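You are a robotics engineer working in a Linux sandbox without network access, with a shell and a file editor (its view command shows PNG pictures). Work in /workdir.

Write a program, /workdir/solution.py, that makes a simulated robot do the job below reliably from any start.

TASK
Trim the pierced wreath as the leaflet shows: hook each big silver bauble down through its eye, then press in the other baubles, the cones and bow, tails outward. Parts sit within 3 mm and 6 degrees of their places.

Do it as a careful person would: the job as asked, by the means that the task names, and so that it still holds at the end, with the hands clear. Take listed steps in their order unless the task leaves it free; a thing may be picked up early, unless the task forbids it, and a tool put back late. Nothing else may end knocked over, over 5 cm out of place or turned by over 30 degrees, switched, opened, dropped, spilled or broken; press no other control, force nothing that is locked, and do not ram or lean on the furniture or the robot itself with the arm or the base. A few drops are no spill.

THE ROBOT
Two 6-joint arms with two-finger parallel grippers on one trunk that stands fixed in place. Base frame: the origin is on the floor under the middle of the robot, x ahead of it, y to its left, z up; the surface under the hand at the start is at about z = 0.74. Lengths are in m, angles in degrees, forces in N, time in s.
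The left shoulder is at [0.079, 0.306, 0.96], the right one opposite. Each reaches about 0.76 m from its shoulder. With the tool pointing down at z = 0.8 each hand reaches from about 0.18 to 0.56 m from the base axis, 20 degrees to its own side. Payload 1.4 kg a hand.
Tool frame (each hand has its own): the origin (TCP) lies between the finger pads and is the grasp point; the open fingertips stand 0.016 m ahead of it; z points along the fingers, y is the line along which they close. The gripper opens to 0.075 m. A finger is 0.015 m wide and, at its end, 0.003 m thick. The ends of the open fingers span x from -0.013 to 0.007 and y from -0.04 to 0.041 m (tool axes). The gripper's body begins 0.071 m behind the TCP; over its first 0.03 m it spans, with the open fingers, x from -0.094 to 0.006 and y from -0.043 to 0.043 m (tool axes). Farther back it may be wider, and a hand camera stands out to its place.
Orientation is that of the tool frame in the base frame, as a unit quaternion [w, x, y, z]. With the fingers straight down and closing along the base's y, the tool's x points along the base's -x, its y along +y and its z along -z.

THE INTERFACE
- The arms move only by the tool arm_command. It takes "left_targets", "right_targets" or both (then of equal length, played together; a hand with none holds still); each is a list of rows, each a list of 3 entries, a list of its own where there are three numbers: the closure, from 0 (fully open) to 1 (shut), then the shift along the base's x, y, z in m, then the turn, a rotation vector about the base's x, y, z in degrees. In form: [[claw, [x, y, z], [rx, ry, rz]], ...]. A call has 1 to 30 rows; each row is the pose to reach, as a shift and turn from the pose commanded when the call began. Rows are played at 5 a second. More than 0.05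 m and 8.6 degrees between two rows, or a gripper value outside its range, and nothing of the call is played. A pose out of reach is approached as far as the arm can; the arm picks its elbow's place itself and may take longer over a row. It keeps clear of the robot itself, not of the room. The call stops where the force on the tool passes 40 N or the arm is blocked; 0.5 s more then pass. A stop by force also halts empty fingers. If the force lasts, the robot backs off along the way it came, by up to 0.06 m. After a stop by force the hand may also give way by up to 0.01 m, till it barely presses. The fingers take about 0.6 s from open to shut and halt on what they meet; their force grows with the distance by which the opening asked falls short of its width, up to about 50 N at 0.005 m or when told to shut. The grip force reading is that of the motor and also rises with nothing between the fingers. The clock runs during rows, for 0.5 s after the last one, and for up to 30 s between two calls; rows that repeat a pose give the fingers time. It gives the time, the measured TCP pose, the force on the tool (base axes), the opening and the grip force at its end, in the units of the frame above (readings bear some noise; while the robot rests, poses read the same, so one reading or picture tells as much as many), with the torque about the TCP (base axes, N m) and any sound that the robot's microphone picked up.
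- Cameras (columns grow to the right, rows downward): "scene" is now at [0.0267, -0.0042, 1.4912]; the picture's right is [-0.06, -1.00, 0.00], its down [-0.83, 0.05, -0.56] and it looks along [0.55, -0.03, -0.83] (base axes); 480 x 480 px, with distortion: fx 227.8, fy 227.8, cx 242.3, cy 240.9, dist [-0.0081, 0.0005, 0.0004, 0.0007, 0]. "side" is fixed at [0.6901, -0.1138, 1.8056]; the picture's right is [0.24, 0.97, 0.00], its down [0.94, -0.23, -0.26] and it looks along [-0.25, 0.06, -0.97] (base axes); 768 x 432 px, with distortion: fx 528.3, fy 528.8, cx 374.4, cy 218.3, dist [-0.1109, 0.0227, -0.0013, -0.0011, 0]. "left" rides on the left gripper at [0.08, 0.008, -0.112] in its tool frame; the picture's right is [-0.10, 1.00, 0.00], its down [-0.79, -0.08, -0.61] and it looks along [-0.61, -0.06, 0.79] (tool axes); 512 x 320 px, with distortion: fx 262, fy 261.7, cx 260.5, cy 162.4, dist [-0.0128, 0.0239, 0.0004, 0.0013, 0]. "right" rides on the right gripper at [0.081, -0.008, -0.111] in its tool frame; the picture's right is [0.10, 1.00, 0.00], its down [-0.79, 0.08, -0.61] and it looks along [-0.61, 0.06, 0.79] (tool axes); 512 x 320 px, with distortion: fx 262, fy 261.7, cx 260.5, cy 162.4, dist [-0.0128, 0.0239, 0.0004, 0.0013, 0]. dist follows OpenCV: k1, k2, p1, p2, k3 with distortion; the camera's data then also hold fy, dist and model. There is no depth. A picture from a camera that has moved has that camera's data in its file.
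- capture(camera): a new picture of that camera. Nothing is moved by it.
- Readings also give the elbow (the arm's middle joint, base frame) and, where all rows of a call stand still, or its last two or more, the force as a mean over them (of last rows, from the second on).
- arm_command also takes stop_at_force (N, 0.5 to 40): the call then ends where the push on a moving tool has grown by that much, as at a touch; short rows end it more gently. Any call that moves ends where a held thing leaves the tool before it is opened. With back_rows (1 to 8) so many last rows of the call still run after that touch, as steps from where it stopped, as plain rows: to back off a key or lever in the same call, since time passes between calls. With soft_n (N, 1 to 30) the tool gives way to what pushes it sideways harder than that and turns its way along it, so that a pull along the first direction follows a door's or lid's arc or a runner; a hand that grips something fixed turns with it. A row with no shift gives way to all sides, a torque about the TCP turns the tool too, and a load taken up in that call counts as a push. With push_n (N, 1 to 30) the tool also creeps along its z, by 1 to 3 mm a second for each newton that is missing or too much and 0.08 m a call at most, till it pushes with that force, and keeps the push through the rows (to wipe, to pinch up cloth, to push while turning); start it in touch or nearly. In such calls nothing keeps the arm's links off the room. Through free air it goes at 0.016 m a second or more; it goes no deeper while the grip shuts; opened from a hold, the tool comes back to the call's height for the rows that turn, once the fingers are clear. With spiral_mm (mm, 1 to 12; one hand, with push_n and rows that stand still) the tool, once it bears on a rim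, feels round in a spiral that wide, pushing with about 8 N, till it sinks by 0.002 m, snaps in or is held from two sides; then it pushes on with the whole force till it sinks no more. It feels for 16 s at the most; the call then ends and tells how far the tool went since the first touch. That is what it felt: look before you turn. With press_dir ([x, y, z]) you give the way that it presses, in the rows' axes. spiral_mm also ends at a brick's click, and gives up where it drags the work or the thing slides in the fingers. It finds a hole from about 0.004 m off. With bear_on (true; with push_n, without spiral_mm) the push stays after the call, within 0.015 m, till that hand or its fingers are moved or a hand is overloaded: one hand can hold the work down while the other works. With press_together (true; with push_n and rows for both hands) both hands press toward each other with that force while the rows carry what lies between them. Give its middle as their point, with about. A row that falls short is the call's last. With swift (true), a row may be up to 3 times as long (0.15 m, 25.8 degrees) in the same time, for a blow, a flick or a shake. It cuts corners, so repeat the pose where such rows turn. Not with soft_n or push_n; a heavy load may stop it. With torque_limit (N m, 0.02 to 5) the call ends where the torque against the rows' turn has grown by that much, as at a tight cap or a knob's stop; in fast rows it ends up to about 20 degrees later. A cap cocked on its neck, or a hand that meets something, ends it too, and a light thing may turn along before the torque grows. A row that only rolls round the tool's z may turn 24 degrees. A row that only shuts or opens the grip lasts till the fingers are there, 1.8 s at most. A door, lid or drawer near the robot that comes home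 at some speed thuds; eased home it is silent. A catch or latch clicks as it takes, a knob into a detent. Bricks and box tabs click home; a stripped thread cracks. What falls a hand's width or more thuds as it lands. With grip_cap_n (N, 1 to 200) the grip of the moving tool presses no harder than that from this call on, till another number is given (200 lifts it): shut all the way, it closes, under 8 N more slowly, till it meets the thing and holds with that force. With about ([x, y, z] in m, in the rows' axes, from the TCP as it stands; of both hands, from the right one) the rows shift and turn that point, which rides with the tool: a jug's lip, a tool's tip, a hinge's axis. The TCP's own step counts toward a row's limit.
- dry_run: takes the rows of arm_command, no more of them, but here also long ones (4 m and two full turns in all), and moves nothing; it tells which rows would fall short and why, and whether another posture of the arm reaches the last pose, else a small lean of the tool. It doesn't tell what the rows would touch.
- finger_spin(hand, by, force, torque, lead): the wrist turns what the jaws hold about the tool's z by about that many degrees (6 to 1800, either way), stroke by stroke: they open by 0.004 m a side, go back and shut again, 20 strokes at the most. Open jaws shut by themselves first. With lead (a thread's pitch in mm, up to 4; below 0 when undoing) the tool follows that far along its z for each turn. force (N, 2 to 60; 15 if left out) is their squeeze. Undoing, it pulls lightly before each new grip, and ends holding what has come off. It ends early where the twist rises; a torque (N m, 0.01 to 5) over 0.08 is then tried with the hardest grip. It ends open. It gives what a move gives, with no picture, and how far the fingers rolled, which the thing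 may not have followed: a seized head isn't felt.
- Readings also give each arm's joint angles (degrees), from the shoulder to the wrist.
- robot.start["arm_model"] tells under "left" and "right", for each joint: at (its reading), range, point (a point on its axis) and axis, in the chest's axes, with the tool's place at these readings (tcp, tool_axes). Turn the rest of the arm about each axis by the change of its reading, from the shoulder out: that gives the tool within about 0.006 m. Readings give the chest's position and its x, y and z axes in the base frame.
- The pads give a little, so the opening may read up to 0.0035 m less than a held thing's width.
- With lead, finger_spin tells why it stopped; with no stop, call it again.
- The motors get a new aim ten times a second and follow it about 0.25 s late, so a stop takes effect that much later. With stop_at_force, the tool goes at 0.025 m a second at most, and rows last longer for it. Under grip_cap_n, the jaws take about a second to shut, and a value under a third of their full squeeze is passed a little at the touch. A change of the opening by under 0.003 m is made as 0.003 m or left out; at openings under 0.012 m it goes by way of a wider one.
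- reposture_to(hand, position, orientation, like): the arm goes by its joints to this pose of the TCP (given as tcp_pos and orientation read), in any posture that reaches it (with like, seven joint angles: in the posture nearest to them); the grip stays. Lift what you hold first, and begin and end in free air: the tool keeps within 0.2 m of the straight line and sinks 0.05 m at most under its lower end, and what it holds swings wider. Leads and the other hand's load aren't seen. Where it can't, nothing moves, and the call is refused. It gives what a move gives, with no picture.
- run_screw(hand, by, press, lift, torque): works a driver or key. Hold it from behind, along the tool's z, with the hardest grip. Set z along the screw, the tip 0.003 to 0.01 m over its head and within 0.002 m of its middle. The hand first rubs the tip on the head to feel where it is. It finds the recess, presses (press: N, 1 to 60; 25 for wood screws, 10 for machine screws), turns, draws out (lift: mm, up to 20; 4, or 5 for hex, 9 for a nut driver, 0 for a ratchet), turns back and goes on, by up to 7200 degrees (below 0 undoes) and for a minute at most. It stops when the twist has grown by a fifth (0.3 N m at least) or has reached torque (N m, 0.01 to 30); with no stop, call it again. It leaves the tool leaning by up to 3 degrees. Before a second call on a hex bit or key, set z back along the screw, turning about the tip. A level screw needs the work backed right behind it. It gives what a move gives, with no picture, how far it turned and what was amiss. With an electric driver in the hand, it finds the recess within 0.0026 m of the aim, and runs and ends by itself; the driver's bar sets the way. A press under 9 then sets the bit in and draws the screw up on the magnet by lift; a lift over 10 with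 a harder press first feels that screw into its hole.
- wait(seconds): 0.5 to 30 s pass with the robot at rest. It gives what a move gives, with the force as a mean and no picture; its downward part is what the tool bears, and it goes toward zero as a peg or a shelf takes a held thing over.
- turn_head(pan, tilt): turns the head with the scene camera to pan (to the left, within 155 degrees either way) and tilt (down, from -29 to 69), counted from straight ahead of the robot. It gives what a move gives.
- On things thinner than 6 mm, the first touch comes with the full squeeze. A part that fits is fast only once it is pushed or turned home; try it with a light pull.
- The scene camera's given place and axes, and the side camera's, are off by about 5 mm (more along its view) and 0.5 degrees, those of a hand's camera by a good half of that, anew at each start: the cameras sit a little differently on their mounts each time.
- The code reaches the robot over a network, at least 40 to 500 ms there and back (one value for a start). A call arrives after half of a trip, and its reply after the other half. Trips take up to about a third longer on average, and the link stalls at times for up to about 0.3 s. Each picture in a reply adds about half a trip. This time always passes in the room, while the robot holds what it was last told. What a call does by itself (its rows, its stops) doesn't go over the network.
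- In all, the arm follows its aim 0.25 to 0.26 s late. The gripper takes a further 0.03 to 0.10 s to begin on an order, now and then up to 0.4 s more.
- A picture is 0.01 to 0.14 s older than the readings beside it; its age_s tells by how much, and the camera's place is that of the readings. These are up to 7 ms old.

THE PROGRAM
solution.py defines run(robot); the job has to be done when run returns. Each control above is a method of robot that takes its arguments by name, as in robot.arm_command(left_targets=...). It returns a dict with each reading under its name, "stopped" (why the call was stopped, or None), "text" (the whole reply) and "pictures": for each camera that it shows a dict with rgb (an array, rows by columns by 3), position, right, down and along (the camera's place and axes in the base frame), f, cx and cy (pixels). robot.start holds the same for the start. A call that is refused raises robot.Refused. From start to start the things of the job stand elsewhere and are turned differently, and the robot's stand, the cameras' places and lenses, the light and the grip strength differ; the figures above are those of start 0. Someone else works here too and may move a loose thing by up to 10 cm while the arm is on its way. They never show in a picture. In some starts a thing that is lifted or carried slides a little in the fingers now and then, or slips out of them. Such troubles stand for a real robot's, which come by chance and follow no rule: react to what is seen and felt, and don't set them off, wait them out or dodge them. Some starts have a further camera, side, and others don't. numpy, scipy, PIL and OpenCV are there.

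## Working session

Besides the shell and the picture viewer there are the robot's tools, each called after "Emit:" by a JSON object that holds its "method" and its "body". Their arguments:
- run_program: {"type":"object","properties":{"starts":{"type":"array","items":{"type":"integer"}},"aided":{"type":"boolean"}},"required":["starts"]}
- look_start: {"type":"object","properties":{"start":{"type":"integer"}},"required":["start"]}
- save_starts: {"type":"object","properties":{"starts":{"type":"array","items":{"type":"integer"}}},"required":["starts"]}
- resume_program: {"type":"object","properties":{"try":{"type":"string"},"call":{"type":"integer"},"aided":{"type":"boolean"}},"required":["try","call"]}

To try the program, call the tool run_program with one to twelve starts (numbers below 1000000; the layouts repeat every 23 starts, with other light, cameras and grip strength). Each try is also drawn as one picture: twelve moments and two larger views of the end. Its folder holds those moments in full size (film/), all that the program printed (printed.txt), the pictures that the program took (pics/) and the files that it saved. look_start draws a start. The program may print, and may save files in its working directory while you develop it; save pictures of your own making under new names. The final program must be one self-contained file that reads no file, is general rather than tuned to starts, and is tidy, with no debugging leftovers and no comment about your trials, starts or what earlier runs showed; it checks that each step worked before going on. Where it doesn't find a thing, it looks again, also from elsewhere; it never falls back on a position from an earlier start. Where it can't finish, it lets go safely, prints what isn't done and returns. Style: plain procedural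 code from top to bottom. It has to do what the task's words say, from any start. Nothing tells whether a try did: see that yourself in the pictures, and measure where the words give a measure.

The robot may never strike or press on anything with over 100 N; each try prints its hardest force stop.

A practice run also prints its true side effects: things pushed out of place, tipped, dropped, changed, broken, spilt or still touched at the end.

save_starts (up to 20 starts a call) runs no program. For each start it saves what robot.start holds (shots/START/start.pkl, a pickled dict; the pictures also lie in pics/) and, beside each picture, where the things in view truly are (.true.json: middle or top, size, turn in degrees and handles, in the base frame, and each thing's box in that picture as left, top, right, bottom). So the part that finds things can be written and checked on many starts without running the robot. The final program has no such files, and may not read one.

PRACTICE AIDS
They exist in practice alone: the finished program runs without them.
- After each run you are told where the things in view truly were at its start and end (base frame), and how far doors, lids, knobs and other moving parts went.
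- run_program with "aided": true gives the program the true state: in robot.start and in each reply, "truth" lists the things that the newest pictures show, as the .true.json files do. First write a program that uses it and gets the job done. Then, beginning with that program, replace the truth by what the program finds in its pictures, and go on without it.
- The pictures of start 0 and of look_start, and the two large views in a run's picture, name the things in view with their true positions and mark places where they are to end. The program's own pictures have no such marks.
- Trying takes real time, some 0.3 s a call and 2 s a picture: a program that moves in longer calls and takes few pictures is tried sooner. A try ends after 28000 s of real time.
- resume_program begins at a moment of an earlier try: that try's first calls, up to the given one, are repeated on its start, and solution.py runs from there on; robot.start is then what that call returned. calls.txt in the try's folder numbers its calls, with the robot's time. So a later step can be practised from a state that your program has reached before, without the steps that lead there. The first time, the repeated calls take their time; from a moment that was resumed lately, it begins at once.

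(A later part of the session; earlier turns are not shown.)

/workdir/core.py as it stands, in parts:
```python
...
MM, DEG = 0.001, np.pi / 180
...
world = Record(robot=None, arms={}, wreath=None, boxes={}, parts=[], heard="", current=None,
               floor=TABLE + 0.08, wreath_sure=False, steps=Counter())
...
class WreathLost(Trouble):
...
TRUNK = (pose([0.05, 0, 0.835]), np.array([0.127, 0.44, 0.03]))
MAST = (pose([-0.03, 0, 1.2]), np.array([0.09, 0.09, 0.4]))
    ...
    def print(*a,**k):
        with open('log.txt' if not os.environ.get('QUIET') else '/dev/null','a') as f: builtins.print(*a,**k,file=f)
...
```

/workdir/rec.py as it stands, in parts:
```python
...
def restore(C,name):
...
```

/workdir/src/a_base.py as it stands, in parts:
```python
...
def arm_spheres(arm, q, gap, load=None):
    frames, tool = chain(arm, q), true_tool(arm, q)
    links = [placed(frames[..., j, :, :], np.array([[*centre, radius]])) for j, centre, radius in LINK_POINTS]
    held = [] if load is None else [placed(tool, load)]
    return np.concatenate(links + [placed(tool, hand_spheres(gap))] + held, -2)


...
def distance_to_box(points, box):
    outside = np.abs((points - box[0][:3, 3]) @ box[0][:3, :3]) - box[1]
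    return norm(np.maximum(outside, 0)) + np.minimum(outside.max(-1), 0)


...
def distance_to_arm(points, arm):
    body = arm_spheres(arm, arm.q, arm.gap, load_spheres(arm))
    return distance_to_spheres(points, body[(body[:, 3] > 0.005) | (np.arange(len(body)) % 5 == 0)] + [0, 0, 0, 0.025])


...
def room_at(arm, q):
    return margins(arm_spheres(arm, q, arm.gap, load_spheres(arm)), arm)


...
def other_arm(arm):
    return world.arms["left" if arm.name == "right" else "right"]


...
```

```bash
cd /workdir && cat > lg.py <<'EOF'
import sys,re
d=sys.argv[1]; lo=int(sys.argv[2]) if len(sys.argv)>2 else 0; hi=int(sys.argv[3]) if len(sys.argv)>3 else 1e9; mode=sys.argv[4] if len(sys.argv)>4 else ''
n=0
for l in open(f'/workdir/runs/{d}/log.txt'):
    m=re.search(r'STEP place \d+ n (\d+)',l)
    if m: n=int(m.group(1))
    if not lo<=n<=hi: continue
    if 'c' not in mode and l.startswith('  candidate'): continue
    if 'r' not in mode and l.startswith('  register'): continue
    if 's' in mode and l.startswith(' ') and not re.search('plan|MOVED|wreath again|stroke',l): continue
    l=re.sub(r' +',' ',l.rstrip()).replace('[ ','[').replace(' ]',']').replace("'",'')
    l=re.sub(r'(-?\d+\.\d)\d(?=[ \]])',lambda m:m.group(1) if abs(float(m.group(0)))>=1 else m.group(0),l)
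    l=re.sub(r' t=\d+','',l); l=re.sub(r'rounds \d+ edges \d+ legs ','',l); l=re.sub(r'\.(?=[ \]])','',l)
    print(l[:210])
EOF
python3 lg.py 037_start16; python3 lg.py 037_start1 | head -70
```

```text
 examine gold [314.7 -203.2 761.4] z [0.55 0.64 0.54] [130 15] [153 16] (TRUE, [0.312, -0.205, 0.758], 129.0, 58)
 examine gold [313.4 -203.8 760.3] z [0.55 0.63 0.55] [145 19] [226 40] (TRUE, [0.312, -0.205, 0.758], 129.0, 58)
 examine gold [313.2 -204.0 760.2] z [0.55 0.63 0.55] [224 44] [299 59] (TRUE, [0.312, -0.205, 0.758], 129.0, 58)
 examine silver [303.9 315.3 789.9] z [0.02 -0.01 1] [139 10 26] [148 12 28] (TRUE, [0.301, 0.325, 0.786], -149.0, 114)
 examine silver [452.9 316.2 791.4] z [-0.01 -0.01 1] [131 17 18] [143 17 19] (TRUE, [0.451, 0.325, 0.786], -149.0, 114)
 examine silver [453.2 316.3 791.0] z [-0 -0.01 1] [190 16 18] [207 18 19] (TRUE, [0.451, 0.325, 0.786], -149.0, 114)
 examine silver [453.2 316.2 790.8] z [0 -0.01 1] [266 16 22] [286 18 27] (TRUE, [0.451, 0.325, 0.786], -149.0, 114)
STEP place 0 n 171 t 364
 examine silver [453.2 316.9 791.0] z [0.01 -0 1] [128 12 21] [150 13 22] (TRUE, [0.451, 0.325, 0.786], -149.0, 114)
 off [-13.6 392.0 -0.34 0.19 0.24 51.9] False False
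 plan cost 2.1 [(L, 57, 18, -1, 1.0), (L, 57, 18, 0, 1.1)]
 before the grip [-0.22 -0.2 -0.1 -0.11 0.11 0.29] [65 19 24] [75 19 24]
 at grip [-0.72 0.53 -0.7 0.01 0.46 0.12] n=181 tool [450.9 316.5 800.0] F [-0.6 -0.6 -0.5] gap 66.0 []
 closed on 56.9 n=182 tool [450.9 316.7 800.1] F [1.3 0.2 -0.9] gap 55.5 []
 MOVED [eyed, bauble] [0.451, 0.325, 0.786] -149.0 114 -> [0.451, 0.325, 0.826] -149.0 114 n 183
 MOVED [eyed, bauble] [0.451, 0.325, 0.826] -149.0 114 -> [0.467, -0.072, 0.807] 158.0 114 n 184
no free way for the right arm
no free way for the right arm
 in hand [-0.32 0.06 0.86 -0.49 -9.5 -0.41] [65 15 26] [81 21 33] [20 6] doubt [0.33 0.55] (TRUE, [0.376, 0.325, 0.786], -149.0, 114)
 in hand [-0.24 0.16 -0.07 -0.86 -5.3 -0.22] [71 21 38] [91 28 48] [22 7 9] doubt [0.31 0.46] (TRUE, [0.376, 0.325, 0.786], -149.0, 114)
 plan cost 3.0 [(L, 57, 14, 0, 1.0), (R, 57, 3, -1, 1.0), (R, 57, 3, 0, 1.0)]
no free way for the right arm
 MOVED [eyed, bauble] [0.467, -0.072, 0.807] 158.0 114 -> [0.469, -0.072, 0.807] 158.0 114 n 196
STEP place 0 n 196 t 413
 plan cost 3.0 [(L, 57, 14, 0, 1.0), (R, 57, 2, -1, 1.0), (R, 57, 2, 0, 1.0)]
no free way for the right arm
STEP place 0 n 197 t 416
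 plan cost 3.0 [(L, 57, 14, 0, 1.0), (R, 57, 6, -1, 1.0), (R, 57, 6, 0, 1.0)]
no free way for the right arm
STEP place 0 n 198 t 418
 plan cost 3.0 [(L, 57, 14, 0, 1.0), (R, 57, 6, -1, 1.0), (R, 57, 6, 0, 1.0)]
no free way for the right arm
STEP place 0 n 199 t 421
 plan cost 3.0 [(L, 57, 14, 0, 1.0), (R, 57, 3, -1, 1.0), (R, 57, 3, 0, 1.0)]
no free way for the right arm
STEP place 0 n 200 t 424
no free way for the right arm
STEP place 0 n 125 t 294
 examine silver [371.2 391.1 788.8] z [0.02 -0.01 1] [132 13 31] [153 13 33] (TRUE, [0.365, 0.398, 0.786], -148.0, 114)
 off [-42.9 403.1 -2.6 1.4 -0.3 140.5] False False
 plan cost 2.0 [(L, 57, 6, -1, 1.0), (L, 57, 6, 0, 1.0)]
 before the grip [-0.49 -0.3 0.02 -0.32 -0.1 0.18] [73 9 19] [75 11 20]
 at grip [-1.1 0.2 -0.85 -0.01 0.11 0.04] n=134 tool [371.5 390.0 796.3] F [-2.6 -1.6 2.3] gap 65.9 []
 closed on 56.9 n=135 tool [371.5 390.8 796.3] F [-2.8 -2.1 4.8] gap 55.6 []
 MOVED [eyed, bauble] [0.365, 0.398, 0.786] -148.0 114 -> [0.365, 0.398, 0.826] -148.0 114 n 136
 MOVED [eyed, bauble] [0.365, 0.398, 0.826] -148.0 114 -> [0.418, -0.015, 0.811] 71.0 115 n 137
 in hand [-0.38 0.09 -0.42 0.57 -3.0 -1.3] [46 4 31] [52 10 39] [13 18] doubt [0.31 0.47] (TRUE, [0.44, 0.399, 0.786], -148.0, 114)
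 MOVED [eyed, bauble] [0.418, -0.015, 0.811] 71.0 115 -> [0.424, -0.013, 0.798] 70.0 114 n 141
 MOVED [eyed, bauble] [0.424, -0.013, 0.798] 70.0 114 -> [0.424, -0.014, 0.793] 71.0 114 n 142
 above [-0.07 -0.53 -0.3 -0.75 -0.59 0.02] n=145 tool [415.3 -12.2 802.8] F [-3.1 2.1 -0.9] gap 55.6 []
 MOVED [eyed, bauble] [0.424, -0.014, 0.793] 71.0 114 -> [0.423, -0.012, 0.789] 70.0 114 n 147
 sunk [-0.34 -0.25 -0.49 -0.6 -0.45 -0.01] stays 0.5 n=148 tool [414.6 -11.3 798.5] F [-3.3 3 3.3] gap 55.6 []
 bears [-0.02 0.39 0.11 -0.45 -0.61 0] n=149 tool [414.3 -12 797.9] F [-0.9 1.4 4.3] gap 55.6 []
 left at [0.02 -0.39 -0.11 0.45 0.61 -0]
 MOVED [eyed, bauble] [0.423, -0.012, 0.789] 70.0 114 -> [0.422, -0.013, 0.788] 70.0 114 n 150
STEP place 0 n 154 t 347
 examine silver [414.3 -12.1 791.6] z [0.03 -0.01 1] [120 13 27] [143 18 37] (TRUE, [0.422, -0.013, 0.788], 70.0, 116)
 off [0.13 -0.18 0.19 0.87 1.7 1.2] True False
STEP place 1 n 160 t 361
 examine silver [446.6 392.3 789.6] z [-0 -0.04 1] [124 13 30] [151 20 38] (TRUE, [0.44, 0.399, 0.786], -148.0, 114)
 off [31.9 207.4 -1.8 1.4 -1.9 103.9] False False
 plan cost 2.0 [(L, 57, 9, -1, 1.0), (L, 57, 10, 0, 1.0)]
 before the grip [-0.12 -0.12 -0.08 -0.43 -0.21 -0.03] [67 5 17] [75 5 17]
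 at grip [0.61 0.11 -0.08 0.3 -1.2 0.61] n=170 tool [445.1 392.4 795.2] F [-5.3 -0.5 2.2] gap 65.6 []
 closed on 56.9 n=171 tool [445.3 392.3 795.3] F [-4.9 -1.4 1.8] gap 55.6 []
 MOVED [eyed, bauble] [0.44, 0.399, 0.786] -148.0 114 -> [0.441, 0.399, 0.826] -148.0 114 n 172
 MOVED [eyed, bauble] [0.441, 0.399, 0.826] -148.0 114 -> [0.423, 0.189, 0.81] 108.0 116 n 173
 in hand [0.94 0.07 0.19 1.2 1.3 -1.5] [65 5 14] [77 7 16] [0 14] doubt [0.4 1.3] (TRUE, [0.515, 0.4, 0.786], -148.0, 114)
 MOVED [eyed, bauble] [0.423, 0.189, 0.81] 108.0 116 -> [0.424, 0.188, 0.809] 108.0 115 n 177
 in hand [0.91 0.09 0.19 2.1 0.31 -1.7] [88 13 29] [100 15 34] [0 15 14] doubt [0.33 1.1] (TRUE, [0.515, 0.4, 0.786], -148.0, 114)
 in hand [0.82 0.14 0.25 1.9 0.67 -1.6] [115 16 47] [126 21 56] [0 15 14 18] doubt [0.3 1] (TRUE, [0.515, 0.4, 0.786], -148.0, 114)
 MOVED [eyed, bauble] [0.424, 0.188, 0.809] 108.0 115 -> [0.423, 0.19, 0.801] 107.0 113 n 183
 MOVED [eyed, bauble] [0.423, 0.19, 0.801] 107.0 113 -> [0.425, 0.189, 0.794] 107.0 113 n 184
 MOVED [eyed, bauble] [0.425, 0.189, 0.794] 107.0 113 -> [0.423, 0.189, 0.791] 107.0 113 n 185
 above [-0.35 0.07 0.29 -0.16 0.28 -0.31] n=187 tool [417.2 185.1 801.3] F [3.5 -0.9 -1.8] gap 55.6 []
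 MOVED [eyed, bauble] [0.423, 0.189, 0.791] 107.0 113 -> [0.422, 0.189, 0.789] 107.0 113 n 188
 sunk [-0.55 0.13 -0.42 -0.12 0.44 -0.3] stays 0.4 n=190 tool [415.6 185.6 797.5] F [-1 0.3 2.3] gap 55.6 []
 bears [-1.2 0.33 -0.18 -0.09 0.53 -0.31] n=191 tool [416.2 185.4 797.2] F [-2 0.9 3.8] gap 55.6 []
 left at [1.2 -0.33 0.18 0.09 -0.53 0.31]
STEP place 1 n 196 t 431
 examine silver [414.6 184.7 791.2] z [-0 -0.03 1] [141 19 41] [143 25 43] (TRUE, [0.422, 0.189, 0.788], 107.0, 113)
 off [0.04 -0.13 -0.17 1.9 -0.24 -1.4] True False
STEP place 2 n 203 t 448
 examine silver [521.1 393.1 789.6] z [0.01 -0.01 1] [139 21 39] [150 21 40] (TRUE, [0.515, 0.4, 0.786], -148.0, 114)
 off [-57.7 321.6 -1.8 0.84 0.36 30.1] False False
 plan cost 2.0 [(L, 57, 11, -1, 1.0), (L, 57, 12, 0, 1.1)]
 before the grip [-0.11 0.62 -0.05 0.03 -0.38 -0.74] [67 12 21] [75 17 22]
 at grip [0.88 -0.38 1.0 0.21 -1.2 -0.42] n=212 tool [518.6 393.9 796.8] F [-3.8 0.9 1.5] gap 65.6 []
 closed on 56.9 n=213 tool [519.4 393.8 797.1] F [-4.1 -0.6 3.5] gap 55.6 []
 MOVED [eyed, bauble] [0.515, 0.401, 0.786] -148.0 114 -> [0.515, 0.401, 0.827] -148.0 114 n 214
 MOVED [eyed, bauble] [0.515, 0.401, 0.827] -148.0 114 -> [0.574, 0.074, 0.811] -178.0 116 n 215
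 in hand [-0.5 0.19 -0.24 -0.87 2.7 0.69] [52 25 36] [73 30 45] [22 14] doubt [0.61 0.82] (TRUE, [0.422, 0.189, 0.788], 107.0, 113)
 MOVED [eyed, bauble] [0.574, 0.074, 0.811] -178.0 116 -> [0.578, 0.08, 0.798] -178.0 117 n 219
 MOVED [eyed, bauble] [0.578, 0.08, 0.798] -178.0 117 -> [0.577, 0.08, 0.789] -178.0 117 n 220
 MOVED [eyed, bauble] [0.577, 0.08, 0.789] -178.0 117 -> [0.579, 0.08, 0.795] -178.0 117 n 221
 MOVED [eyed, bauble] [0.579, 0.08, 0.795] -178.0 117 -> [0.578, 0.08, 0.793] -178.0 117 n 223
 above [0.16 0.4 0.01 0.38 0.27 -0.01] n=223 tool [579 72.1 803.2] F [-6.7 3.1 2.1] gap 55.6 []
 MOVED [eyed, bauble] [0.578, 0.08, 0.793] -178.0 117 -> [0.577, 0.081, 0.788] -178.0 117 n 224
 sunk [0.2 0.38 -0.24 0.37 0.28 -0] stays 0.2 n=224 tool [577.8 72.7 799.0] F [-8 4.3 1.3] gap 55.6 []
 MOVED [pierced, wreath] [0.467, 0.087, 0.756] -90.0 0 -> [0.467, 0.088, 0.754] -90.0 1 n 225
 MOVED [eyed, bauble] [0.422, -0.013, 0.788] 70.0 114 -> [0.421, -0.013, 0.785] 70.0 116 n 225
 MOVED [eyed, bauble] [0.422, 0.189, 0.789] 107.0 113 -> [0.422, 0.189, 0.786] 107.0 113 n 225
 MOVED [eyed, bauble] [0.577, 0.081, 0.788] -178.0 117 -> [0.577, 0.081, 0.785] -178.0 117 n 225
 bears [0.45 0.3 3.1 0.39 0.28 0] n=225 tool [577.6 72.8 795.6] F [4.2 -3.1 5.8] gap 55.6 []
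 left at [-0.45 -0.3 -3.1 -0.39 -0.28 -0]
 MOVED [pierced, wreath] [0.467, 0.088, 0.754] -90.0 1 -> [0.467, 0.087, 0.756] -90.0 0 n 227
```

```bash
cd /workdir && python3 lg.py 037_start19 190
```

```text
STEP place 1 n 198 t 420
 examine silver [463.7 186.3 791.8] z [-0.01 -0 1] [134 15 32] [151 22 38] (TRUE, [0.472, 0.188, 0.788], 107.0, 114)
 off [-0.09 -0.09 0.42 0.24 -0.37 -1.1] True False
STEP place 2 n 205 t 434
 examine silver [551.1 403.6 789.9] z [0.02 0 1] [135 26 24] [150 30 24] (TRUE, [0.546, 0.409, 0.786], -149.0, 114)
 off [-77.0 330.5 -1.4 0.21 0.94 28.2] False False
 plan cost 2.2 [(L, 57, 37, -1, 1.1), (L, 57, 38, 0, 1.1)]
 before the grip [0.45 -0.46 0.12 0.02 0.09 0.26] [73 21 23] [75 21 23]
 at grip [0.46 -0.4 0.78 0.11 -0.1 -0.11] n=216 tool [545.8 401.6 796.8] F [-3.5 -1.2 3.1] gap 65.5 []
 closed on 56.9 n=217 tool [545.3 401.8 796.4] F [-3.5 -2.9 3] gap 55.5 []
 MOVED [eyed, bauble] [0.546, 0.41, 0.786] -149.0 114 -> [0.548, 0.41, 0.828] -149.0 114 n 218
 MOVED [eyed, bauble] [0.548, 0.41, 0.828] -149.0 114 -> [0.625, 0.076, 0.809] -178.0 114 n 219
no free way for the right arm
 in hand [0.62 -0.09 -0.89 1.1 -2.1 0.64] [53 21 29] [65 24 38] [21 8] doubt [0.29 1.1] (TRUE, [0.472, 0.188, 0.788], 107.0, 114)
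 in hand [0.37 -0.15 -0.63 1.5 -0.39 0.78] [69 21 42] [87 33 57] [20 9 13] doubt [0.27 1.0] (TRUE, [0.472, 0.188, 0.788], 107.0, 114)
 MOVED [eyed, bauble] [0.625, 0.076, 0.809] -178.0 114 -> [0.626, 0.081, 0.792] -176.0 113 n 225
 MOVED [eyed, bauble] [0.626, 0.081, 0.792] -176.0 113 -> [0.628, 0.081, 0.797] -176.0 113 n 226
 MOVED [eyed, bauble] [0.628, 0.081, 0.797] -176.0 113 -> [0.629, 0.081, 0.801] -176.0 114 n 227
 MOVED [eyed, bauble] [0.629, 0.081, 0.801] -176.0 114 -> [0.633, 0.081, 0.799] -176.0 114 n 228
 MOVED [eyed, bauble] [0.633, 0.081, 0.799] -176.0 114 -> [0.63, 0.083, 0.79] -176.0 113 n 229
 MOVED [eyed, bauble] [0.63, 0.083, 0.79] -176.0 113 -> [0.628, 0.083, 0.79] -175.0 114 n 230
 MOVED [eyed, bauble] [0.628, 0.083, 0.79] -175.0 114 -> [0.629, 0.083, 0.795] -176.0 114 n 231
 MOVED [eyed, bauble] [0.629, 0.083, 0.795] -176.0 114 -> [0.63, 0.082, 0.796] -176.0 114 n 232
 MOVED [eyed, bauble] [0.63, 0.082, 0.796] -176.0 114 -> [0.63, 0.082, 0.794] -176.0 114 n 233
 MOVED [eyed, bauble] [0.63, 0.082, 0.794] -176.0 114 -> [0.629, 0.083, 0.791] -176.0 114 n 234
 above [0.54 -0.43 1.6 0.16 -0.48 -0.42] n=236 tool [623.4 76.0 800.2] F [3.2 -2.1 -3.2] gap 55.5 []
 MOVED [eyed, bauble] [0.629, 0.083, 0.791] -176.0 114 -> [0.629, 0.083, 0.789] -176.0 114 n 239
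 sunk [-0.05 -0.11 -1.0 0.28 -0.21 -0.41] stays 1.0 n=239 tool [622.9 76.2 798.3] F [-1.4 0.9 3.5] gap 55.5 []
 MOVED [eyed, bauble] [0.472, -0.014, 0.788] 71.0 115 -> [0.473, -0.012, 0.787] 72.0 117 n 240
 MOVED [eyed, bauble] [0.629, 0.083, 0.789] -176.0 114 -> [0.628, 0.082, 0.788] -176.0 114 n 240
 bears [0.58 -0.1 0.53 0.27 -0.42 -0.35] n=240 tool [622.3 76.2 796.8] F [-3.4 0.9 5.4] gap 55.5 []
 left at [-0.58 0.1 -0.53 -0.27 0.43 0.35]
 MOVED [eyed, bauble] [0.473, -0.012, 0.787] 72.0 117 -> [0.471, -0.014, 0.788] 72.0 117 n 242
 MOVED [eyed, bauble] [0.628, 0.082, 0.788] -176.0 114 -> [0.627, 0.081, 0.788] -176.0 118 n 243
STEP place 2 n 245 t 510
 examine silver [627.8 73.0 791.8] z [0 0.04 1] [122 4 18] [156 7 27] (TRUE, [0.627, 0.081, 0.788], -176.0, 117)
 examine silver [627.9 73.0 791.8] z [-0.01 0.04 1] [195 18 39] [230 23 53] (TRUE, [0.627, 0.081, 0.788], -176.0, 117)
 off [-0.27 -0.09 0.46 -2.4 -0.51 3.0] True False
 plan cost 2.3 [(L, 57, 42, -1, 1.2), (L, 57, 40, 0, 1.2)]
 before the grip [-0.35 0.57 -0.08 -0.13 0.08 -0.09] [66 15 9] [75 21 10]
 at grip [0.4 0.23 1.2 -0.02 0.13 0.02] n=261 tool [621.9 75.3 797.0] F [-3.8 1.2 2] gap 65.5 []
 closed on 56.9 n=262 tool [622.1 75.2 797.0] F [-4.5 1.4 2.1] gap 55.5 []
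 MOVED [eyed, bauble] [0.627, 0.081, 0.788] -176.0 118 -> [0.627, 0.08, 0.789] -179.0 115 n 263
 turned [0.1 -0.06 -0.52 0.2 -0.45 -0.25] n=263 tool [623.1 75.2 797.4] F [-12.5 5.4 1] gap 55.5 []
 MOVED [eyed, bauble] [0.627, 0.08, 0.789] -179.0 115 -> [0.627, 0.08, 0.787] -179.0 115 n 265
STEP place 2 n 269 t 559
 examine silver [627.9 72.7 791.4] z [0.03 0.02 1] [130 21 40] [148 29 42] (TRUE, [0.627, 0.08, 0.788], -179.0, 115)
 off [-0.23 -0.31 0.06 -1.2 1.8 -0.24] True False
STEP place 3 n 274 t 565
 examine hook [398.7 287.0 744.3] z [0.97 -0.24 0.02] [47 31 17] [90 34 18] (TRUE, [0.383, 0.289, 0.744], 77.0, 90)
 examine hook [398.3 287.2 744.9] z [0.98 -0.22 0.01] [69 47 25] [136 52 27] (TRUE, [0.383, 0.289, 0.744], 77.0, 90)
 examine hook [398.2 287.3 744.4] z [0.98 -0.22 0.01] [94 54 32] [185 69 36] (TRUE, [0.383, 0.289, 0.744], 77.0, 90)
 examine hook [397.8 287.6 744.8] z [0.98 -0.22 -0.02] [109 42 31] [179 58 36] (TRUE, [0.383, 0.289, 0.744], 77.0, 90)
 off [-108.9 305.7 -40.5 -87.2 64.2 -99.2] False False
 plan cost 9.3 [(L, 12, 4, -1, 1.7), (L, 12, 4, 0, 1.7), (L, 19, 55, -1, 1.3), (L, 19, 35, 7, 1.6), (R, 8, 21, -1, 1.1), (R, 8, 21, 7, 1.9)]
 before the grip [0.64 -0.23 0.02 -0.07 0.05 0.1] [31 6 9] [35 7 9]
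 at grip [-0.15 0.14 -0.36 0.02 -0.05 -0.1] n=291 tool [398.5 287.0 758.8] F [1.3 -0.4 -1.3] gap 21.5 []
 closed on 12.3 n=292 tool [398.1 287.0 758.9] F [0.5 -0.2 -0.6] gap 11.8 []
 MOVED [wreath, hook] [0.383, 0.289, 0.744] 77.0 90 -> [0.384, 0.289, 0.785] 78.0 90 n 293
 MOVED [wreath, hook] [0.384, 0.289, 0.785] 78.0 90 -> [0.439, 0.368, 0.787] -110.0 90 n 294
 MOVED [wreath, hook] [0.439, 0.368, 0.787] -110.0 90 -> [0.441, 0.369, 0.787] -109.0 90 n 297
 in hand [-0.66 -0 1.0 0.32 -17.0 -0.82] [4 22 0] [9 28 0] [14 8] doubt [0.42 1.1] (TRUE, [0.441, 0.369, 0.787], -109.0, 90)
 plan cost 7.1 [(L, 12, 13, 0, 1.0), (L, 19, 53, -1, 1.2), (L, 19, 37, 7, 1.4), (R, 8, 21, -1, 1.4), (R, 8, 21, 7, 2.0)]
 MOVED [wreath, hook] [0.441, 0.369, 0.787] -109.0 90 -> [0.379, 0.426, 0.786] -43.0 89 n 301
 in hand [0.01 -0 0.1 0.28 2.5 -0.48] [8 20 0] [10 30 0] [13 7] doubt [0.41 0.7] (TRUE, [0.379, 0.426, 0.786], -43.0, 89)
 MOVED [wreath, hook] [0.379, 0.426, 0.786] -43.0 89 -> [0.38, 0.429, 0.783] -46.0 90 n 308
 MOVED [wreath, hook] [0.38, 0.429, 0.783] -46.0 90 -> [0.379, 0.428, 0.774] -45.0 90 n 309
 MOVED [wreath, hook] [0.379, 0.428, 0.774] -45.0 90 -> [0.381, 0.429, 0.776] -45.0 90 n 310
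 above [-0.1 -0.41 -0.16 -0.02 -0.06 -0.29] n=310 tool [368.3 422.8 791.2] F [1.3 2 -2.7] gap 11.8 []
 MOVED [wreath, hook] [0.381, 0.429, 0.776] -45.0 90 -> [0.38, 0.428, 0.774] -44.0 90 n 311
 sunk [-0.87 -0.68 -1.7 -0.11 0.18 -0.29] stays 1.8 n=313 tool [367.1 421.8 788.6] F [-3.7 -1.3 5.3] gap 11.8 []
 bears [-0.8 -0.64 -1.8 -0.09 0.14 -0.3] n=314 tool [367.1 421.7 788.7] F [-1.4 -0.2 0.1] gap 11.8 []
 left at [0.91 0.47 1.7 0.09 -0.14 0.3]
 MOVED [wreath, hook] [0.38, 0.428, 0.774] -44.0 90 -> [0.38, 0.428, 0.772] -43.0 90 n 316
STEP place 3 n 319 t 668
 examine hook [370.9 419.4 771.9] z [-0.69 -0.72 -0.01] [63 36 13] [97 36 15] (TRUE, [0.38, 0.428, 0.772], -43.0, 90)
 off [-135.8 437.5 -13 -12.0 -100.6 81.2] False False
 plan cost 5.8 [(L, 19, 58, -1, 1.3), (L, 19, 32, 7, 1.6), (R, 8, 21, -1, 1.1), (R, 8, 21, 7, 1.8)]
 before the grip [0.99 -0.51 0.05 -0.1 0.16 0.41] [7 14 9] [42 18 9]
 at grip [-0.45 0.4 0.08 0.23 -0.83 -0.59] n=336 tool [369.9 415.8 782.5] F [-1.1 0.2 -0.5] gap 28.9 []
 MOVED [wreath, hook] [0.38, 0.428, 0.772] -43.0 90 -> [0.381, 0.427, 0.773] -42.0 90 n 337
 closed on 19.4 n=337 tool [370.2 415.9 782.7] F [-1.4 0.7 -0.5] gap 18.1 []
 MOVED [wreath, hook] [0.381, 0.427, 0.773] -42.0 90 -> [0.382, 0.426, 0.813] -44.0 91 n 338
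 MOVED [wreath, hook] [0.382, 0.426, 0.813] -44.0 91 -> [0.415, 0.081, 0.809] -133.0 1 n 339
 in hand [-1.8 -0.18 -0.03 2.2 -1.3 0.1] [24 7 0] [26 8 0] [0 7] doubt [0.93 1.6] (TRUE, [0.329, 0.429, 0.744], -20.0, 90)
 in hand [-1.2 -0.12 -0.9 0.93 3.6 -0.74] [23 4 0] [24 9 0] [0 4] doubt [1.0 1.7] (TRUE, [0.329, 0.429, 0.744], -20.0, 90)
 in hand [-1.2 -0.12 -0.9 0.93 3.6 -0.74] [23 4 0] [24 9 0] [0 4] doubt [1.0 1.7] (TRUE, [0.329, 0.429, 0.744], -20.0, 90)
 MOVED [wreath, hook] [0.415, 0.081, 0.809] -133.0 1 -> [0.414, 0.078, 0.805] -135.0 5 n 347
 MOVED [wreath, hook] [0.414, 0.078, 0.805] -135.0 5 -> [0.415, 0.081, 0.805] -135.0 5 n 348
 MOVED [wreath, hook] [0.415, 0.081, 0.805] -135.0 5 -> [0.413, 0.081, 0.794] -134.0 5 n 349
 MOVED [wreath, hook] [0.413, 0.081, 0.794] -134.0 5 -> [0.415, 0.08, 0.796] -135.0 5 n 350
 MOVED [wreath, hook] [0.415, 0.08, 0.796] -135.0 5 -> [0.413, 0.082, 0.797] -134.0 5 n 351
 above [0.08 0.09 -0.58 0.13 -0.03 -0.28] n=352 tool [410.5 75.2 815.5] F [-1 2.1 -0.5] gap 18.1 []
 MOVED [wreath, hook] [0.413, 0.082, 0.797] -134.0 5 -> [0.413, 0.082, 0.791] -134.0 5 n 353
 MOVED [wreath, hook] [0.413, 0.082, 0.791] -134.0 5 -> [0.413, 0.084, 0.791] -132.0 8 n 355
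 sunk [-0.99 -1.9 1.2 -0.57 0.23 -0.11] stays 1.7 n=355 tool [410.2 78.0 808.8] F [-5.4 6 4.1] gap 17.8 []
 bears 2.0 [-1.1 -1.3 -12.6 -0.47 0.34 -0.12] n=356 tool [410.3 77.5 808.4] F [-0.7 0.1 2.5] gap 17.8 []
 MOVED [wreath, hook] [0.413, 0.084, 0.791] -132.0 8 -> [0.437, 0.127, 0.774] -89.0 90 n 357
the left arm stopped: stopped in row 6 (left hand): the held thing left the tool; the commanded pose is now the measured one
STEP place 3 n 358 t 745
STEP place 3 n 365 t 760
 examine hook [372.7 248.2 761.1] z [0.08 0.98 0.18] [0 5 0] [36 8 0] (TRUE, [0.437, 0.127, 0.774], -89.0, 90)
 examine hook [374.4 259.5 756.5] z [0.01 -0.03 1] [0 3 0] [37 18 1] (TRUE, [0.437, 0.127, 0.774], -89.0, 90)
the hook part is not where it was
STEP place 3 n 372 t 774
 examine hook [620.9 318.1 743.7] z [-0.34 0.94 0.03] [55 33 10] [88 33 15] (TRUE, [0.625, 0.302, 0.744], -161.0, 90)
 off [114.1 336.2 -40.5 -81.6 -38.1 -7.6] False False
```

```bash
cd /workdir && cat > lg.py <<'EOF'
import sys,re
d=sys.argv[1]; lo=int(sys.argv[2]) if len(sys.argv)>2 else 0; hi=int(sys.argv[3]) if len(sys.argv)>3 else 1e9; mode=sys.argv[4] if len(sys.argv)>4 else ''
n=0; out=[]; pend={}
def flush():
    for k,(a,b,n0) in pend.items(): out.append(f'   ~{k} {a}>{b} n{n0}')
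    pend.clear()
for l in open(f'/workdir/runs/{d}/log.txt'):
    m=re.search(r'STEP place \d+ n (\d+)',l)
    if m: n=int(m.group(1))
    if not lo<=n<=hi: continue
    if 'c' not in mode and l.startswith('  candidate'): continue
    if 'r' not in mode and l.startswith('  register'): continue
    m=re.search(r"MOVED \['(\w+)', '(\w+)'\] (\[.*?\]) (\S+) (\S+) -> (\[.*?\]) (\S+) (\S+) n (\d+)",l)
    if m:
        f=lambda c,y,t:'%d,%d,%d/%d/%s'%(*[round(x*1e3) for x in eval(c)],float(y),t)
        k=m.group(2) if m.group(2)!='bauble' else m.group(1); a,b=f(*m.group(3,4,5)),f(*m.group(6,7,8))
        if 's' in mode and k!='wreath': continue
        hit=[q for q,v in pend.items() if v[1]==a and q.rstrip('+')==k]
        if hit and 'm' not in mode: pend[hit[0]]=(pend[hit[0]][0],b,m.group(9))
        else:
            if 'm' in mode: flush()
            while k in pend: k+='+'
            pend[k]=(a,b,m.group(9))
        continue
    if 's' in mode and l.startswith(' ') and not re.search('plan|wreath again|stroke|inspect| eye',l): continue
    flush()
    l=re.sub(r' +',' ',l.rstrip()).replace('[ ','[').replace(' ]',']').replace("'",'')
    l=re.sub(r'\(TRUE, (\[.*?\]), (\S+), (\d+)\)',lambda m:'T%d,%d,%d/%d/%s'%(*[round(x*1e3) for x in eval(m.group(1))],float(m.group(2)),m.group(3)),l)
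    l=re.sub(r'(-?\d+\.\d\d)(?=[ \]])',lambda m:'%.1f'%float(m.group(1)) if abs(float(m.group(0)))>=1 or 'examine' not in l else m.group(0),l)
    l=re.sub(r' t=\d+','',l); l=re.sub(r'rounds \d+ edges \d+ legs ','',l); l=re.sub(r'\.0?(?=[ \]])','',l); l=re.sub(r' tool \[.*?\]','',l)
    if 'f' not in mode: l=re.sub(r' F \[.*?\]','',l)
    l=l.replace(', ',',').replace(' []','').replace('STEP place','S')[:200]
    if 's' in mode and l.startswith(' plan'): l=re.sub(r',[\d.]+\)',')',l)
    if out and out[-1].rstrip('*')==l: out[-1]+='*'
    else: out.append(l)
flush(); print('\n'.join(out))
EOF
python3 lg.py 037_start0 0 700 s; python3 lg.py 037_start6 0 700 s
```

```text
S 0 n 165 t 370
 plan cost 2.1 [(L,57,13,-1),(L,57,15,0)]
S 0 n 209 t 452
S 1 n 218 t 468
 plan cost 2 [(L,57,5,-1),(L,57,3,0)]
 plan cost 1 [(L,57,2,0)]
S 1 n 257 t 548
S 2 n 263 t 559
 plan cost 2.3 [(L,57,41,-1),(L,57,44,0)]
   ~wreath 517,-13,756/-90/0>518,-13,756/-90/0 n299
S 2 n 302 t 627
S 3 n 312 t 647
 plan cost 7.1 [(L,19,16,-1),(L,19,16,0),(L,19,45,-1),(L,19,45,7),(R,8,8,-1),(R,8,8,0)]
S 3 n 357 t 748
 plan cost 4.9 [(L,19,44,-1),(L,19,46,7),(R,8,7,-1),(R,8,7,0)]
S 3 n 397 t 835
 plan cost 4.2 [(L,8,9,-1),(L,8,7,0),(R,8,10,-1),(R,8,10,0)]
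   ~wreath 518,-13,756/-90/0>516,-12,756/-90/0 n415
no free way for the right arm
 plan cost 3.3 [(L,8,28,0),(R,8,8,-1),(R,8,8,0)]
no free way for the right arm**
 plan cost 3.1 [(L,8,15,0),(R,8,9,-1),(R,8,9,0)]
no free way for the right arm******
 plan cost 3.3 [(L,8,36,0),(R,8,8,-1),(R,8,8,0)]
the hook part does not go in
S 3 n 466 t 994
 plan cost 3.4 [(L,8,39,0),(R,8,6,-1),(R,8,6,0)]
 plan cost 3.4 [(L,8,45,0),(R,8,7,-1),(R,8,7,0)]
   ~wreath 516,-12,756/-90/0>529,-20,756/-87/0 n490
the hook part does not go in
S 3 n 494 t 1061
 plan cost 3.3 [(L,8,45,0),(R,8,7,-1),(R,8,7,0)]
the wreath is not where it was
 wreath again [0.9 0.8] [528.7 -14] [516 -7.9]
 wreath again [0.9 0.8] [531.3 -13.3] [528.7 -14]
 wreath again [1 0.8] [529.3 -16.6] [531.3 -13.3]
 wreath again [0.9 0.8] [529.7 -15.2] [529.3 -16.6]
S 3 n 515 t 1116
 plan cost 3.4 [(L,8,45,0),(R,8,9,-1),(R,8,9,0)]
 plan cost 3.3 [(L,8,39,0),(R,8,9,-1),(R,8,9,0)]
no free way for the right arm
S 3 n 545 t 1174
 plan cost 4.5 [(L,8,33,-1),(L,8,7,0),(R,8,10,-1),(R,8,10,0)]
   ~wreath 529,-20,756/-87/0>485,0,756/-91/0 n563
the wreath is not where it was
 wreath again [1 0.8] [484.7 5.2] [529.7 -15.2]
 wreath again [0.9 0.8] [484.2 4.5] [484.7 5.2]
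S 3 n 571 t 1236
 plan cost 3.1 [(L,8,7,0),(R,8,3,-1),(R,8,3,0)]
S 3 n 589 t 1270
 plan cost 2.1 [(R,8,3,-1),(R,8,7,0)]
the wreath is not made out
 wreath again [0.8 0.8] [484.3 3.6] [484.2 4.5]
S 3 n 625 t 1354
 plan cost 1 [(R,8,7,0)]
 eye [-1.1 0.3 -2] [95 5 24] [107 7 32]
S 4 n 650 t 1403
 plan cost 6.7 [(L,19,3,-1),(L,19,3,0),(L,19,44,-1),(L,19,46,7),(L,8,3,-1),(L,8,3,0)]
no free way for the right arm
S 4 n 691 t 1480
 plan cost 4.7 [(L,19,44,-1),(L,19,46,7),(L,8,3,-1),(L,8,3,0)]
the hook part was not gripped as planned
S 0 n 140 t 361
 plan cost 2 [(L,57,7,-1),(L,57,9,0)]
 plan cost 1 [(L,57,7,0)]
S 0 n 182 t 450
S 1 n 189 t 462
 plan cost 2 [(L,57,6,-1),(L,57,7,0)]
S 1 n 227 t 548
S 2 n 232 t 561
 plan cost 2.2 [(L,57,30,-1),(L,57,30,0)]
S 2 n 267 t 643
 plan cost 2.2 [(L,57,27,-1),(L,57,29,0)]
S 2 n 292 t 699
 plan cost 2.1 [(L,57,18,-1),(L,57,19,0)]
S 2 n 313 t 747
 plan cost 2.2 [(L,57,27,-1),(L,57,30,0)]
   ~wreath 500,79,756/-91/0>498,79,756/-91/0 n330
S 2 n 339 t 805
 plan cost 2.2 [(L,57,29,-1),(L,57,34,0)]
S 2 n 363 t 858
S 3 n 370 t 873
 plan cost 7.5 [(L,19,11,-1),(L,19,11,0),(L,19,59,-1),(L,19,31,7),(R,8,16,-1),(R,8,16,7)]
S 3 n 410 t 963
 plan cost 5.5 [(L,19,53,-1),(L,19,37,7),(R,8,14,-1),(R,8,14,7)]
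the hook part was not gripped as planned
S 3 n 437 t 1026
 plan cost 5.6 [(L,19,52,-1),(L,19,38,7),(R,8,13,-1),(R,8,13,7)]
   ~wreath 498,79,756/-91/0>496,78,756/-91/0 n478
S 3 n 483 t 1132
the wreath is not where it was
 wreath again [0.9 0.8] [495.2 83] [498.8 82.7]
 wreath again [0.9 0.8] [494.7 80] [495.2 83]
 wreath again [0.9 0.8] [495.4 81.8] [494.7 80]
S 3 n 500 t 1183
 plan cost 3.3 [(L,8,17,-1),(L,8,21,7)]
 eye [1.2 -1 1.9] [133 13 36] [162 14 47]
the left arm cannot go straight on
S 3 n 544 t 1283
no free way for the right arm
the right arm does not reach
S 3 n 556 t 1322
the right arm does not reach
S 3 n 566 t 1346
the right arm does not reach
S 3 n 574 t 1369
the right arm does not reach
S 3 n 580 t 1380
the right arm does not reach
S 3 n 592 t 1412
the right arm does not reach
S 3 n 606 t 1450
the right arm does not reach
S 4 n 612 t 1463
 plan cost 6.8 [(L,19,19,-1),(L,19,19,0),(L,19,44,-1),(L,19,46,7),(L,8,5,-1),(L,8,5,0)]
S 4 n 660 t 1587
no free way for the right arm
 plan cost 4.7 [(L,19,47,-1),(L,19,43,7),(L,8,3,-1),(L,8,3,0)]
the wreath is not where it was
 wreath again [0.9 0.8] [495.3 80.6] [495.4 81.8]
S 4 n 694 t 1679
 plan cost 3.5 [(L,19,43,7),(L,8,2,-1),(L,8,2,0)]
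```

```bash
cd /workdir && cat > t40.py <<'EOF'
from dv import *
rec.restore(C,sys.argv[1])
for a in world.arms.values():
    print(a.name,a.q/DEG,'park',a.park/DEG,'room',room_at(a,a.q)*1e3,'park room',room_at(a,a.park)*1e3)
    S=arm_spheres(a,a.q,a.gap)
    for nm,b in [*world.boxes.items(),('trunk',TRUNK),('mast',MAST)]:
        for q,l in ((a.q,'now'),(a.park,'park')):
            S=arm_spheres(a,q,a.gap); d=(distance_to_box(S[:,:3],b)-S[:,3]).min()
            if d<.03: print('  ',l,nm,d*1e3)
    print('  other',(distance_to_arm(arm_spheres(a,a.q,a.gap)[:,:3],other_arm(a))-S[:,3]).min()*1e3)
a=world.arms['right']; path=np.linspace(a.q,a.park,30); print(room_at(a,path)*1e3)
EOF
python3 t40.py runs/037_start16/ck_196.pkl
```

```text
left [-44.84  61.77  48.09  53.22  -5.37 -53.99] park [ 55. -12. 100.  75.   0.   0.] room [40.35 11.15] park room [266.73  45.  ]
  other 25.653225111395088
right [ 48.94 -16.74 159.91 -27.99 -22.19 -98.69] park [-55. -12. 100.  75.   0.   0.] room [153.18  23.73] park room [281.85  45.  ]
  other 23.72594881781582
[[153.18 151.66 150.69 150.28 150.42 151.12 152.35 154.12 156.4  159.19 162.46 166.2  170.38 174.98 179.97 185.34 191.04 197.06 203.36 209.92 216.71 223.7  230.86 238.16 245.58 253.09 259.97 266.96
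  274.27 281.85]
 [ 23.73   7.49  -7.06 -23.48 -33.72 -33.78 -27.38 -13.3    0.25   8.51  22.94  39.42  45.    45.    45.    45.    45.    45.    45.    45.    45.    45.    45.    45.    45.    45.    45.    45.
   45.    45.  ]]
```

```bash
cd /workdir && python3 lg.py 037_start0 312 500 | cut -c1-170
```

```text
S 3 n 312 t 647
 examine hook [461.5 195.4 744.5] z [0.97 0.26 0.02] [49 27 12] [87 31 15] T449,187,744/105/90
 examine hook [461.5 195.4 744.3] z [0.96 0.26 0.03] [63 47 22] [127 49 24] T449,187,744/105/90
 examine hook [461.5 195.5 744.4] z [0.96 0.26 0.02] [94 64 30] [162 67 33] T449,187,744/105/90
 off [-44.4 309.5 -40.5 -93.5 38.4 -80.2] False False
 plan cost 7.1 [(L,19,16,-1,1.2),(L,19,16,0,1.0),(L,19,45,-1,1.2),(L,19,45,7,1.5),(R,8,8,-1,1.0),(R,8,8,0,1.2)]
 before the grip [1.2 1.4 0.1 0 -0 0.4] [28 17 7] [36 18 9]
 at grip [-0.2 -0.1 -0.4 -0.1 -0.4 -0.1] n=339 gap 28.6
   ~hook 449,187,744/105/90>449,188,746/105/90 n340
 closed on 19.4 n=340 gap 18.4
   ~hook 449,188,746/105/90>449,320,790/-9/91 n342
 in hand [-1.5 -0 -0.8 1.1 1.1 -0.5] [22 10 0] [22 10 0] [10] doubt [0.3 1.1] T448,320,789/-9/91
   ~hook 449,320,790/-9/91>451,324,776/-7/90 n348
 above [-0.3 0.3 -0.8 0.1 0.1 0] n=348 gap 18
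   ~hook 451,324,776/-7/90>450,324,773/-7/89 n349
 sunk [-1.1 0.1 -1.2 0 0.2 0] stays 1.2 n=351 gap 18
 bears [-0.4 0.2 -1.4 0 0.1 0] n=352 gap 18
 left at [0.4 -0.2 1.4 -0 -0.1 -0]
S 3 n 357 t 748
 examine hook [447.5 314.3 773] z [-0.11 -0.99 0.01] [73 33 11] [98 33 18] T450,324,772/-7/90
 off [-58.5 428.3 -13 23.1 -109.5 106.3] False False
 plan cost 4.9 [(L,19,44,-1,1.2),(L,19,46,7,1.5),(R,8,7,-1,1.0),(R,8,7,0,1.2)]
 before the grip [-0.7 1.3 0.3 0.1 -0 -0.1] [23 10 7] [42 18 9]
 at grip [0.4 0.5 -0.1 0.1 -0.2 -0.2] n=370 gap 28.2
 closed on 19.4 n=371 gap 18
   ~hook 450,324,773/-7/89>408,-19,809/179/1 n374
 in hand [-1.3 0 -0.9 0.2 4.5 0.4] [16 6 0] [29 7 0] [0 6] doubt [0.9 1.5] T314,227,744/78/90
 in hand [-1 -0.1 -1.7 1 3.9 1.2] [23 7 0] [35 9 0] [0 5 2] doubt [0.8 1] T314,227,744/78/90
   ~hook 408,-19,809/179/1>407,-19,807/178/1 n381
 in hand [-1 -0.1 -1.7 1 3.9 1.2] [23 7 0] [35 9 0] [0 5 2] doubt [0.8 1] T314,227,744/78/90
   ~hook 407,-19,807/178/1>411,-24,796/179/5 n385
 above [-0.3 0.2 0.5 -0.5 -0.4 -0.7] n=387 gap 18
   ~hook 411,-24,796/179/5>410,-20,790/179/4 n390
 sunk [-0.3 -1.6 2.2 -1.1 -0.3 -0.6] stays 0.8 n=390 gap 18
   ~hook 410,-20,790/179/4>409,-20,774/179/4 n392
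   ~eyed 629,-18,788/-176/114>627,-19,788/-175/116 n392
 bears 2 [0.5 -1.8 4 -1.1 -0.7 -0.7] n=392 gap 18
 left at [-0 1.2 2.8 1.1 0.7 0.7]
   ~hook 409,-20,774/179/4>413,-19,771/-173/10 n394
S 3 n 397 t 835
 examine hook [414.8 -13.4 785.5] z [0.15 0.06 0.99] [66 5 17] [91 7 17] T413,-19,771/-173/10
 off [-91.2 100.6 1 5.3 9.3 104.3] False False
 plan cost 4.2 [(L,8,9,-1,1.0),(L,8,7,0,1.0),(R,8,10,-1,1.0),(R,8,10,0,1.2)]
 before the grip [0 0 -0 0 -0.1 -0.1] [28 0 8] [33 0 9]
 at grip [-0.8 0.1 -0.8 -0.1 -0.1 -0.1] n=414 gap 17
   ~wreath 518,-13,756/-90/0>516,-12,756/-90/0 n415
   ~eyed 472,-114,788/73/116>470,-113,788/73/117 n415
   ~hook 413,-19,771/-173/10>411,-15,772/-171/8 n415
 closed on 7.9 n=415 gap 6.8
   ~hook 411,-15,772/-171/8>392,-6,809/-164/4 n420
no free way for the right arm
 in hand [0.8 -0.1 0.3 1.6 10.2 1.2] [1 17 9] [1 24 9] [17 9] doubt [0.5 1.2] T393,-5,809/-163/4
 in hand [0.8 -0.1 0.6 1 21.4 1.5] [1 27 14] [1 42 15] [19 10 12] doubt [0.5 0.9] T393,-5,809/-163/4
 plan cost 3.3 [(L,8,28,0,1.1),(R,8,8,-1,1.0),(R,8,8,0,1.2)]
   ~hook 392,-6,809/-164/4>402,-6,806/157/24 n426
 in hand [0.6 -0.1 -0.1 -0.3 5.4 0.8] [1 21 7] [1 29 7] [19 9] doubt [0.5 1.1] T402,-6,806/157/25
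no free way for the right arm
 in hand [0.5 -0 -0.4 0.5 -12.1 0.6] [1 21 15] [1 40 15] [17 11 8] doubt [0.5 0.8] T403,-6,807/157/25
no free way for the right arm*
   ~hook 402,-6,806/157/24>403,-5,807/157/25 n434
 in hand [0.9 -0 -0.9 0.4 -12.7 0.6] [1 26 23] [1 54 23] [17 13 9 10] doubt [0.5 0.7] T403,-5,807/157/25
 plan cost 3.1 [(L,8,15,0,1.0),(R,8,9,-1,1.0),(R,8,9,0,1.1)]
   ~hook 403,-5,807/157/25>413,-3,809/118/12 n437
no free way for the right arm****
   ~hook 413,-3,809/118/12>413,-5,809/117/12 n441
 in hand [-0.1 -0.1 -0.2 0.4 -9 0.1] [1 16 9] [1 21 9] [15 10] doubt [0.5 2] T413,-5,809/117/12
no free way for the right arm
 in hand [-0.8 -0.1 0.5 -0.1 -0.1 0.4] [1 22 10] [1 39 11] [17 11 4] doubt [0.5 1.4] T413,-6,809/117/12
no free way for the right arm
 in hand [0.9 -0.1 -1.2 -1 21.4 0.8] [1 38 9] [1 53 15] [18 8 8 13] doubt [0.5 0.9] T413,-6,809/117/12
 plan cost 3.3 [(L,8,36,0,1.1),(R,8,8,-1,1.0),(R,8,8,0,1.2)]
   ~hook 413,-5,809/117/12>402,-11,807/-174/34 n447
 in hand [0.2 -0.1 -0.1 -0.5 -0.1 0.3] [1 20 7] [1 28 11] [20 7] doubt [0.5 1.1] T402,-11,807/-174/34
 in hand [-0.7 -0.1 1.3 -0.6 2.7 0.3] [1 31 8] [1 45 12] [19 9 11] doubt [0.5 0.7] T402,-10,807/-174/34
   ~hook 402,-11,807/-174/34>405,-11,797/-173/37 n456
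 above [0.4 -0.1 0.9 -0.1 0 0.6] n=457 gap 6.8
   ~hook 405,-11,797/-173/37>404,-9,792/-173/36 n458
 sunk [-0.3 0.3 0.6 -0 0.1 0.5] stays 2.4 n=460 gap 6.8
 bears 2 [-1.1 0.2 -21.4 -0 0.3 0.4] n=461 gap 6.8
 bears 4 [-0.5 0 -20.5 -0.1 0.2 0.5] n=462 gap 6.8
 bears 7 [-0.1 -0.7 -19.3 -0.2 0.1 0.4] n=463 gap 6.8
   ~hook 404,-9,792/-173/36>405,-9,807/-173/37 n465
the hook part does not go in
S 3 n 466 t 994
 plan cost 3.4 [(L,8,39,0,1.1),(R,8,6,-1,1.0),(R,8,6,0,1.3)]
   ~hook 405,-9,807/-173/37>407,-12,810/117/36 n468
 in hand [0.2 -0.1 0.1 -0.5 5.9 0.5] [1 22 6] [3 32 7] [17 11] doubt [0.5 1.5] T407,-12,810/117/36
 in hand [0 -0.1 0.5 -0.5 6.1 0.5] [1 30 7] [9 50 10] [17 12 8] doubt [0.5 0.7] T408,-12,810/117/36
 plan cost 3.4 [(L,8,45,0,1.2),(R,8,7,-1,1.0),(R,8,7,0,1.2)]
   ~hook 407,-12,810/117/36>406,-8,810/-162/42 n475
 in hand [-0.8 -0.1 1.2 0.2 -0.6 -0.1] [1 22 7] [4 32 11] [14 15] doubt [0.6 1] T406,-8,810/-161/42
   ~hook 406,-8,810/-162/42>405,-10,798/-161/42 n482
 above [-0 -0.3 0.2 -0.5 -0.5 -0.4] n=482 gap 6.8
   ~hook 405,-10,798/-161/42>404,-9,793/-162/41 n483
 sunk [-0 -0.2 1.6 -0.6 -0.6 -0.4] stays 1.4 n=485 gap 6.8
   ~wreath 516,-12,756/-90/0>521,-14,756/-89/0 n486
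   ~eyed 472,89,788/109/116>474,87,788/110/116 n486
   ~eyed+ 470,-113,788/73/117>476,-116,788/74/117 n486
   ~eyed++ 627,-19,788/-175/116>631,-19,788/-174/114 n486
   ~hook 404,-9,793/-162/41>415,-20,791/-161/45 n486
 bears 2 [-14.1 12.3 -19.1 2 2.3 -0.3] n=487 gap 6.8
   ~wreath 521,-14,756/-89/0>526,-17,756/-88/0 n488
   ~eyed 474,87,788/110/116>477,83,788/111/116 n488
   ~eyed+ 476,-116,788/74/117>483,-120,788/75/116 n488
   ~eyed++ 631,-19,788/-174/114>636,-20,788/-173/114 n488
   ~hook 415,-20,791/-161/45>427,-31,791/-159/49 n488
 bears 4 [-26.8 24.2 -17.5 4.5 5.1 -0.2] n=489 gap 6.8
   ~wreath 526,-17,756/-88/0>529,-20,756/-87/0 n490
   ~eyed 477,83,788/111/116>479,79,788/112/116 n490
   ~eyed+ 483,-120,788/75/116>489,-123,788/76/116 n490
   ~eyed++ 636,-20,788/-173/114>640,-21,788/-172/113 n490
   ~hook 427,-31,791/-159/49>437,-40,790/-158/52 n490
 bears 7 [-35.8 32.3 -15.7 6.5 7.3 -0.1] n=491 gap 6.8
   ~hook 437,-40,790/-158/52>438,-40,807/-157/54 n493
the hook part does not go in
S 3 n 494 t 1061
 plan cost 3.3 [(L,8,45,0,1.2),(R,8,7,-1,1.0),(R,8,7,0,1.1)]
   ~hook 438,-40,807/-157/54>401,-9,811/-170/43 n495
the wreath is not where it was
   ~hook 401,-9,811/-170/43>194,490,1017/-74/14 n497
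 wreath again [0.9 0.8] [528.7 -14] [516 -7.9]
   ~hook 194,490,1017/-74/14>412,88,995/-144/25 n503
 wreath again [0.9 0.8] [531.3 -13.3] [528.7 -14]
   ~hook 412,88,995/-144/25>196,488,1015/-74/14 n505
 wreath again [1 0.8] [529.3 -16.6] [531.3 -13.3]
   ~hook 196,488,1015/-74/14>421,139,951/-6/63 n511
 wreath again [0.9 0.8] [529.7 -15.2] [529.3 -16.6]
```

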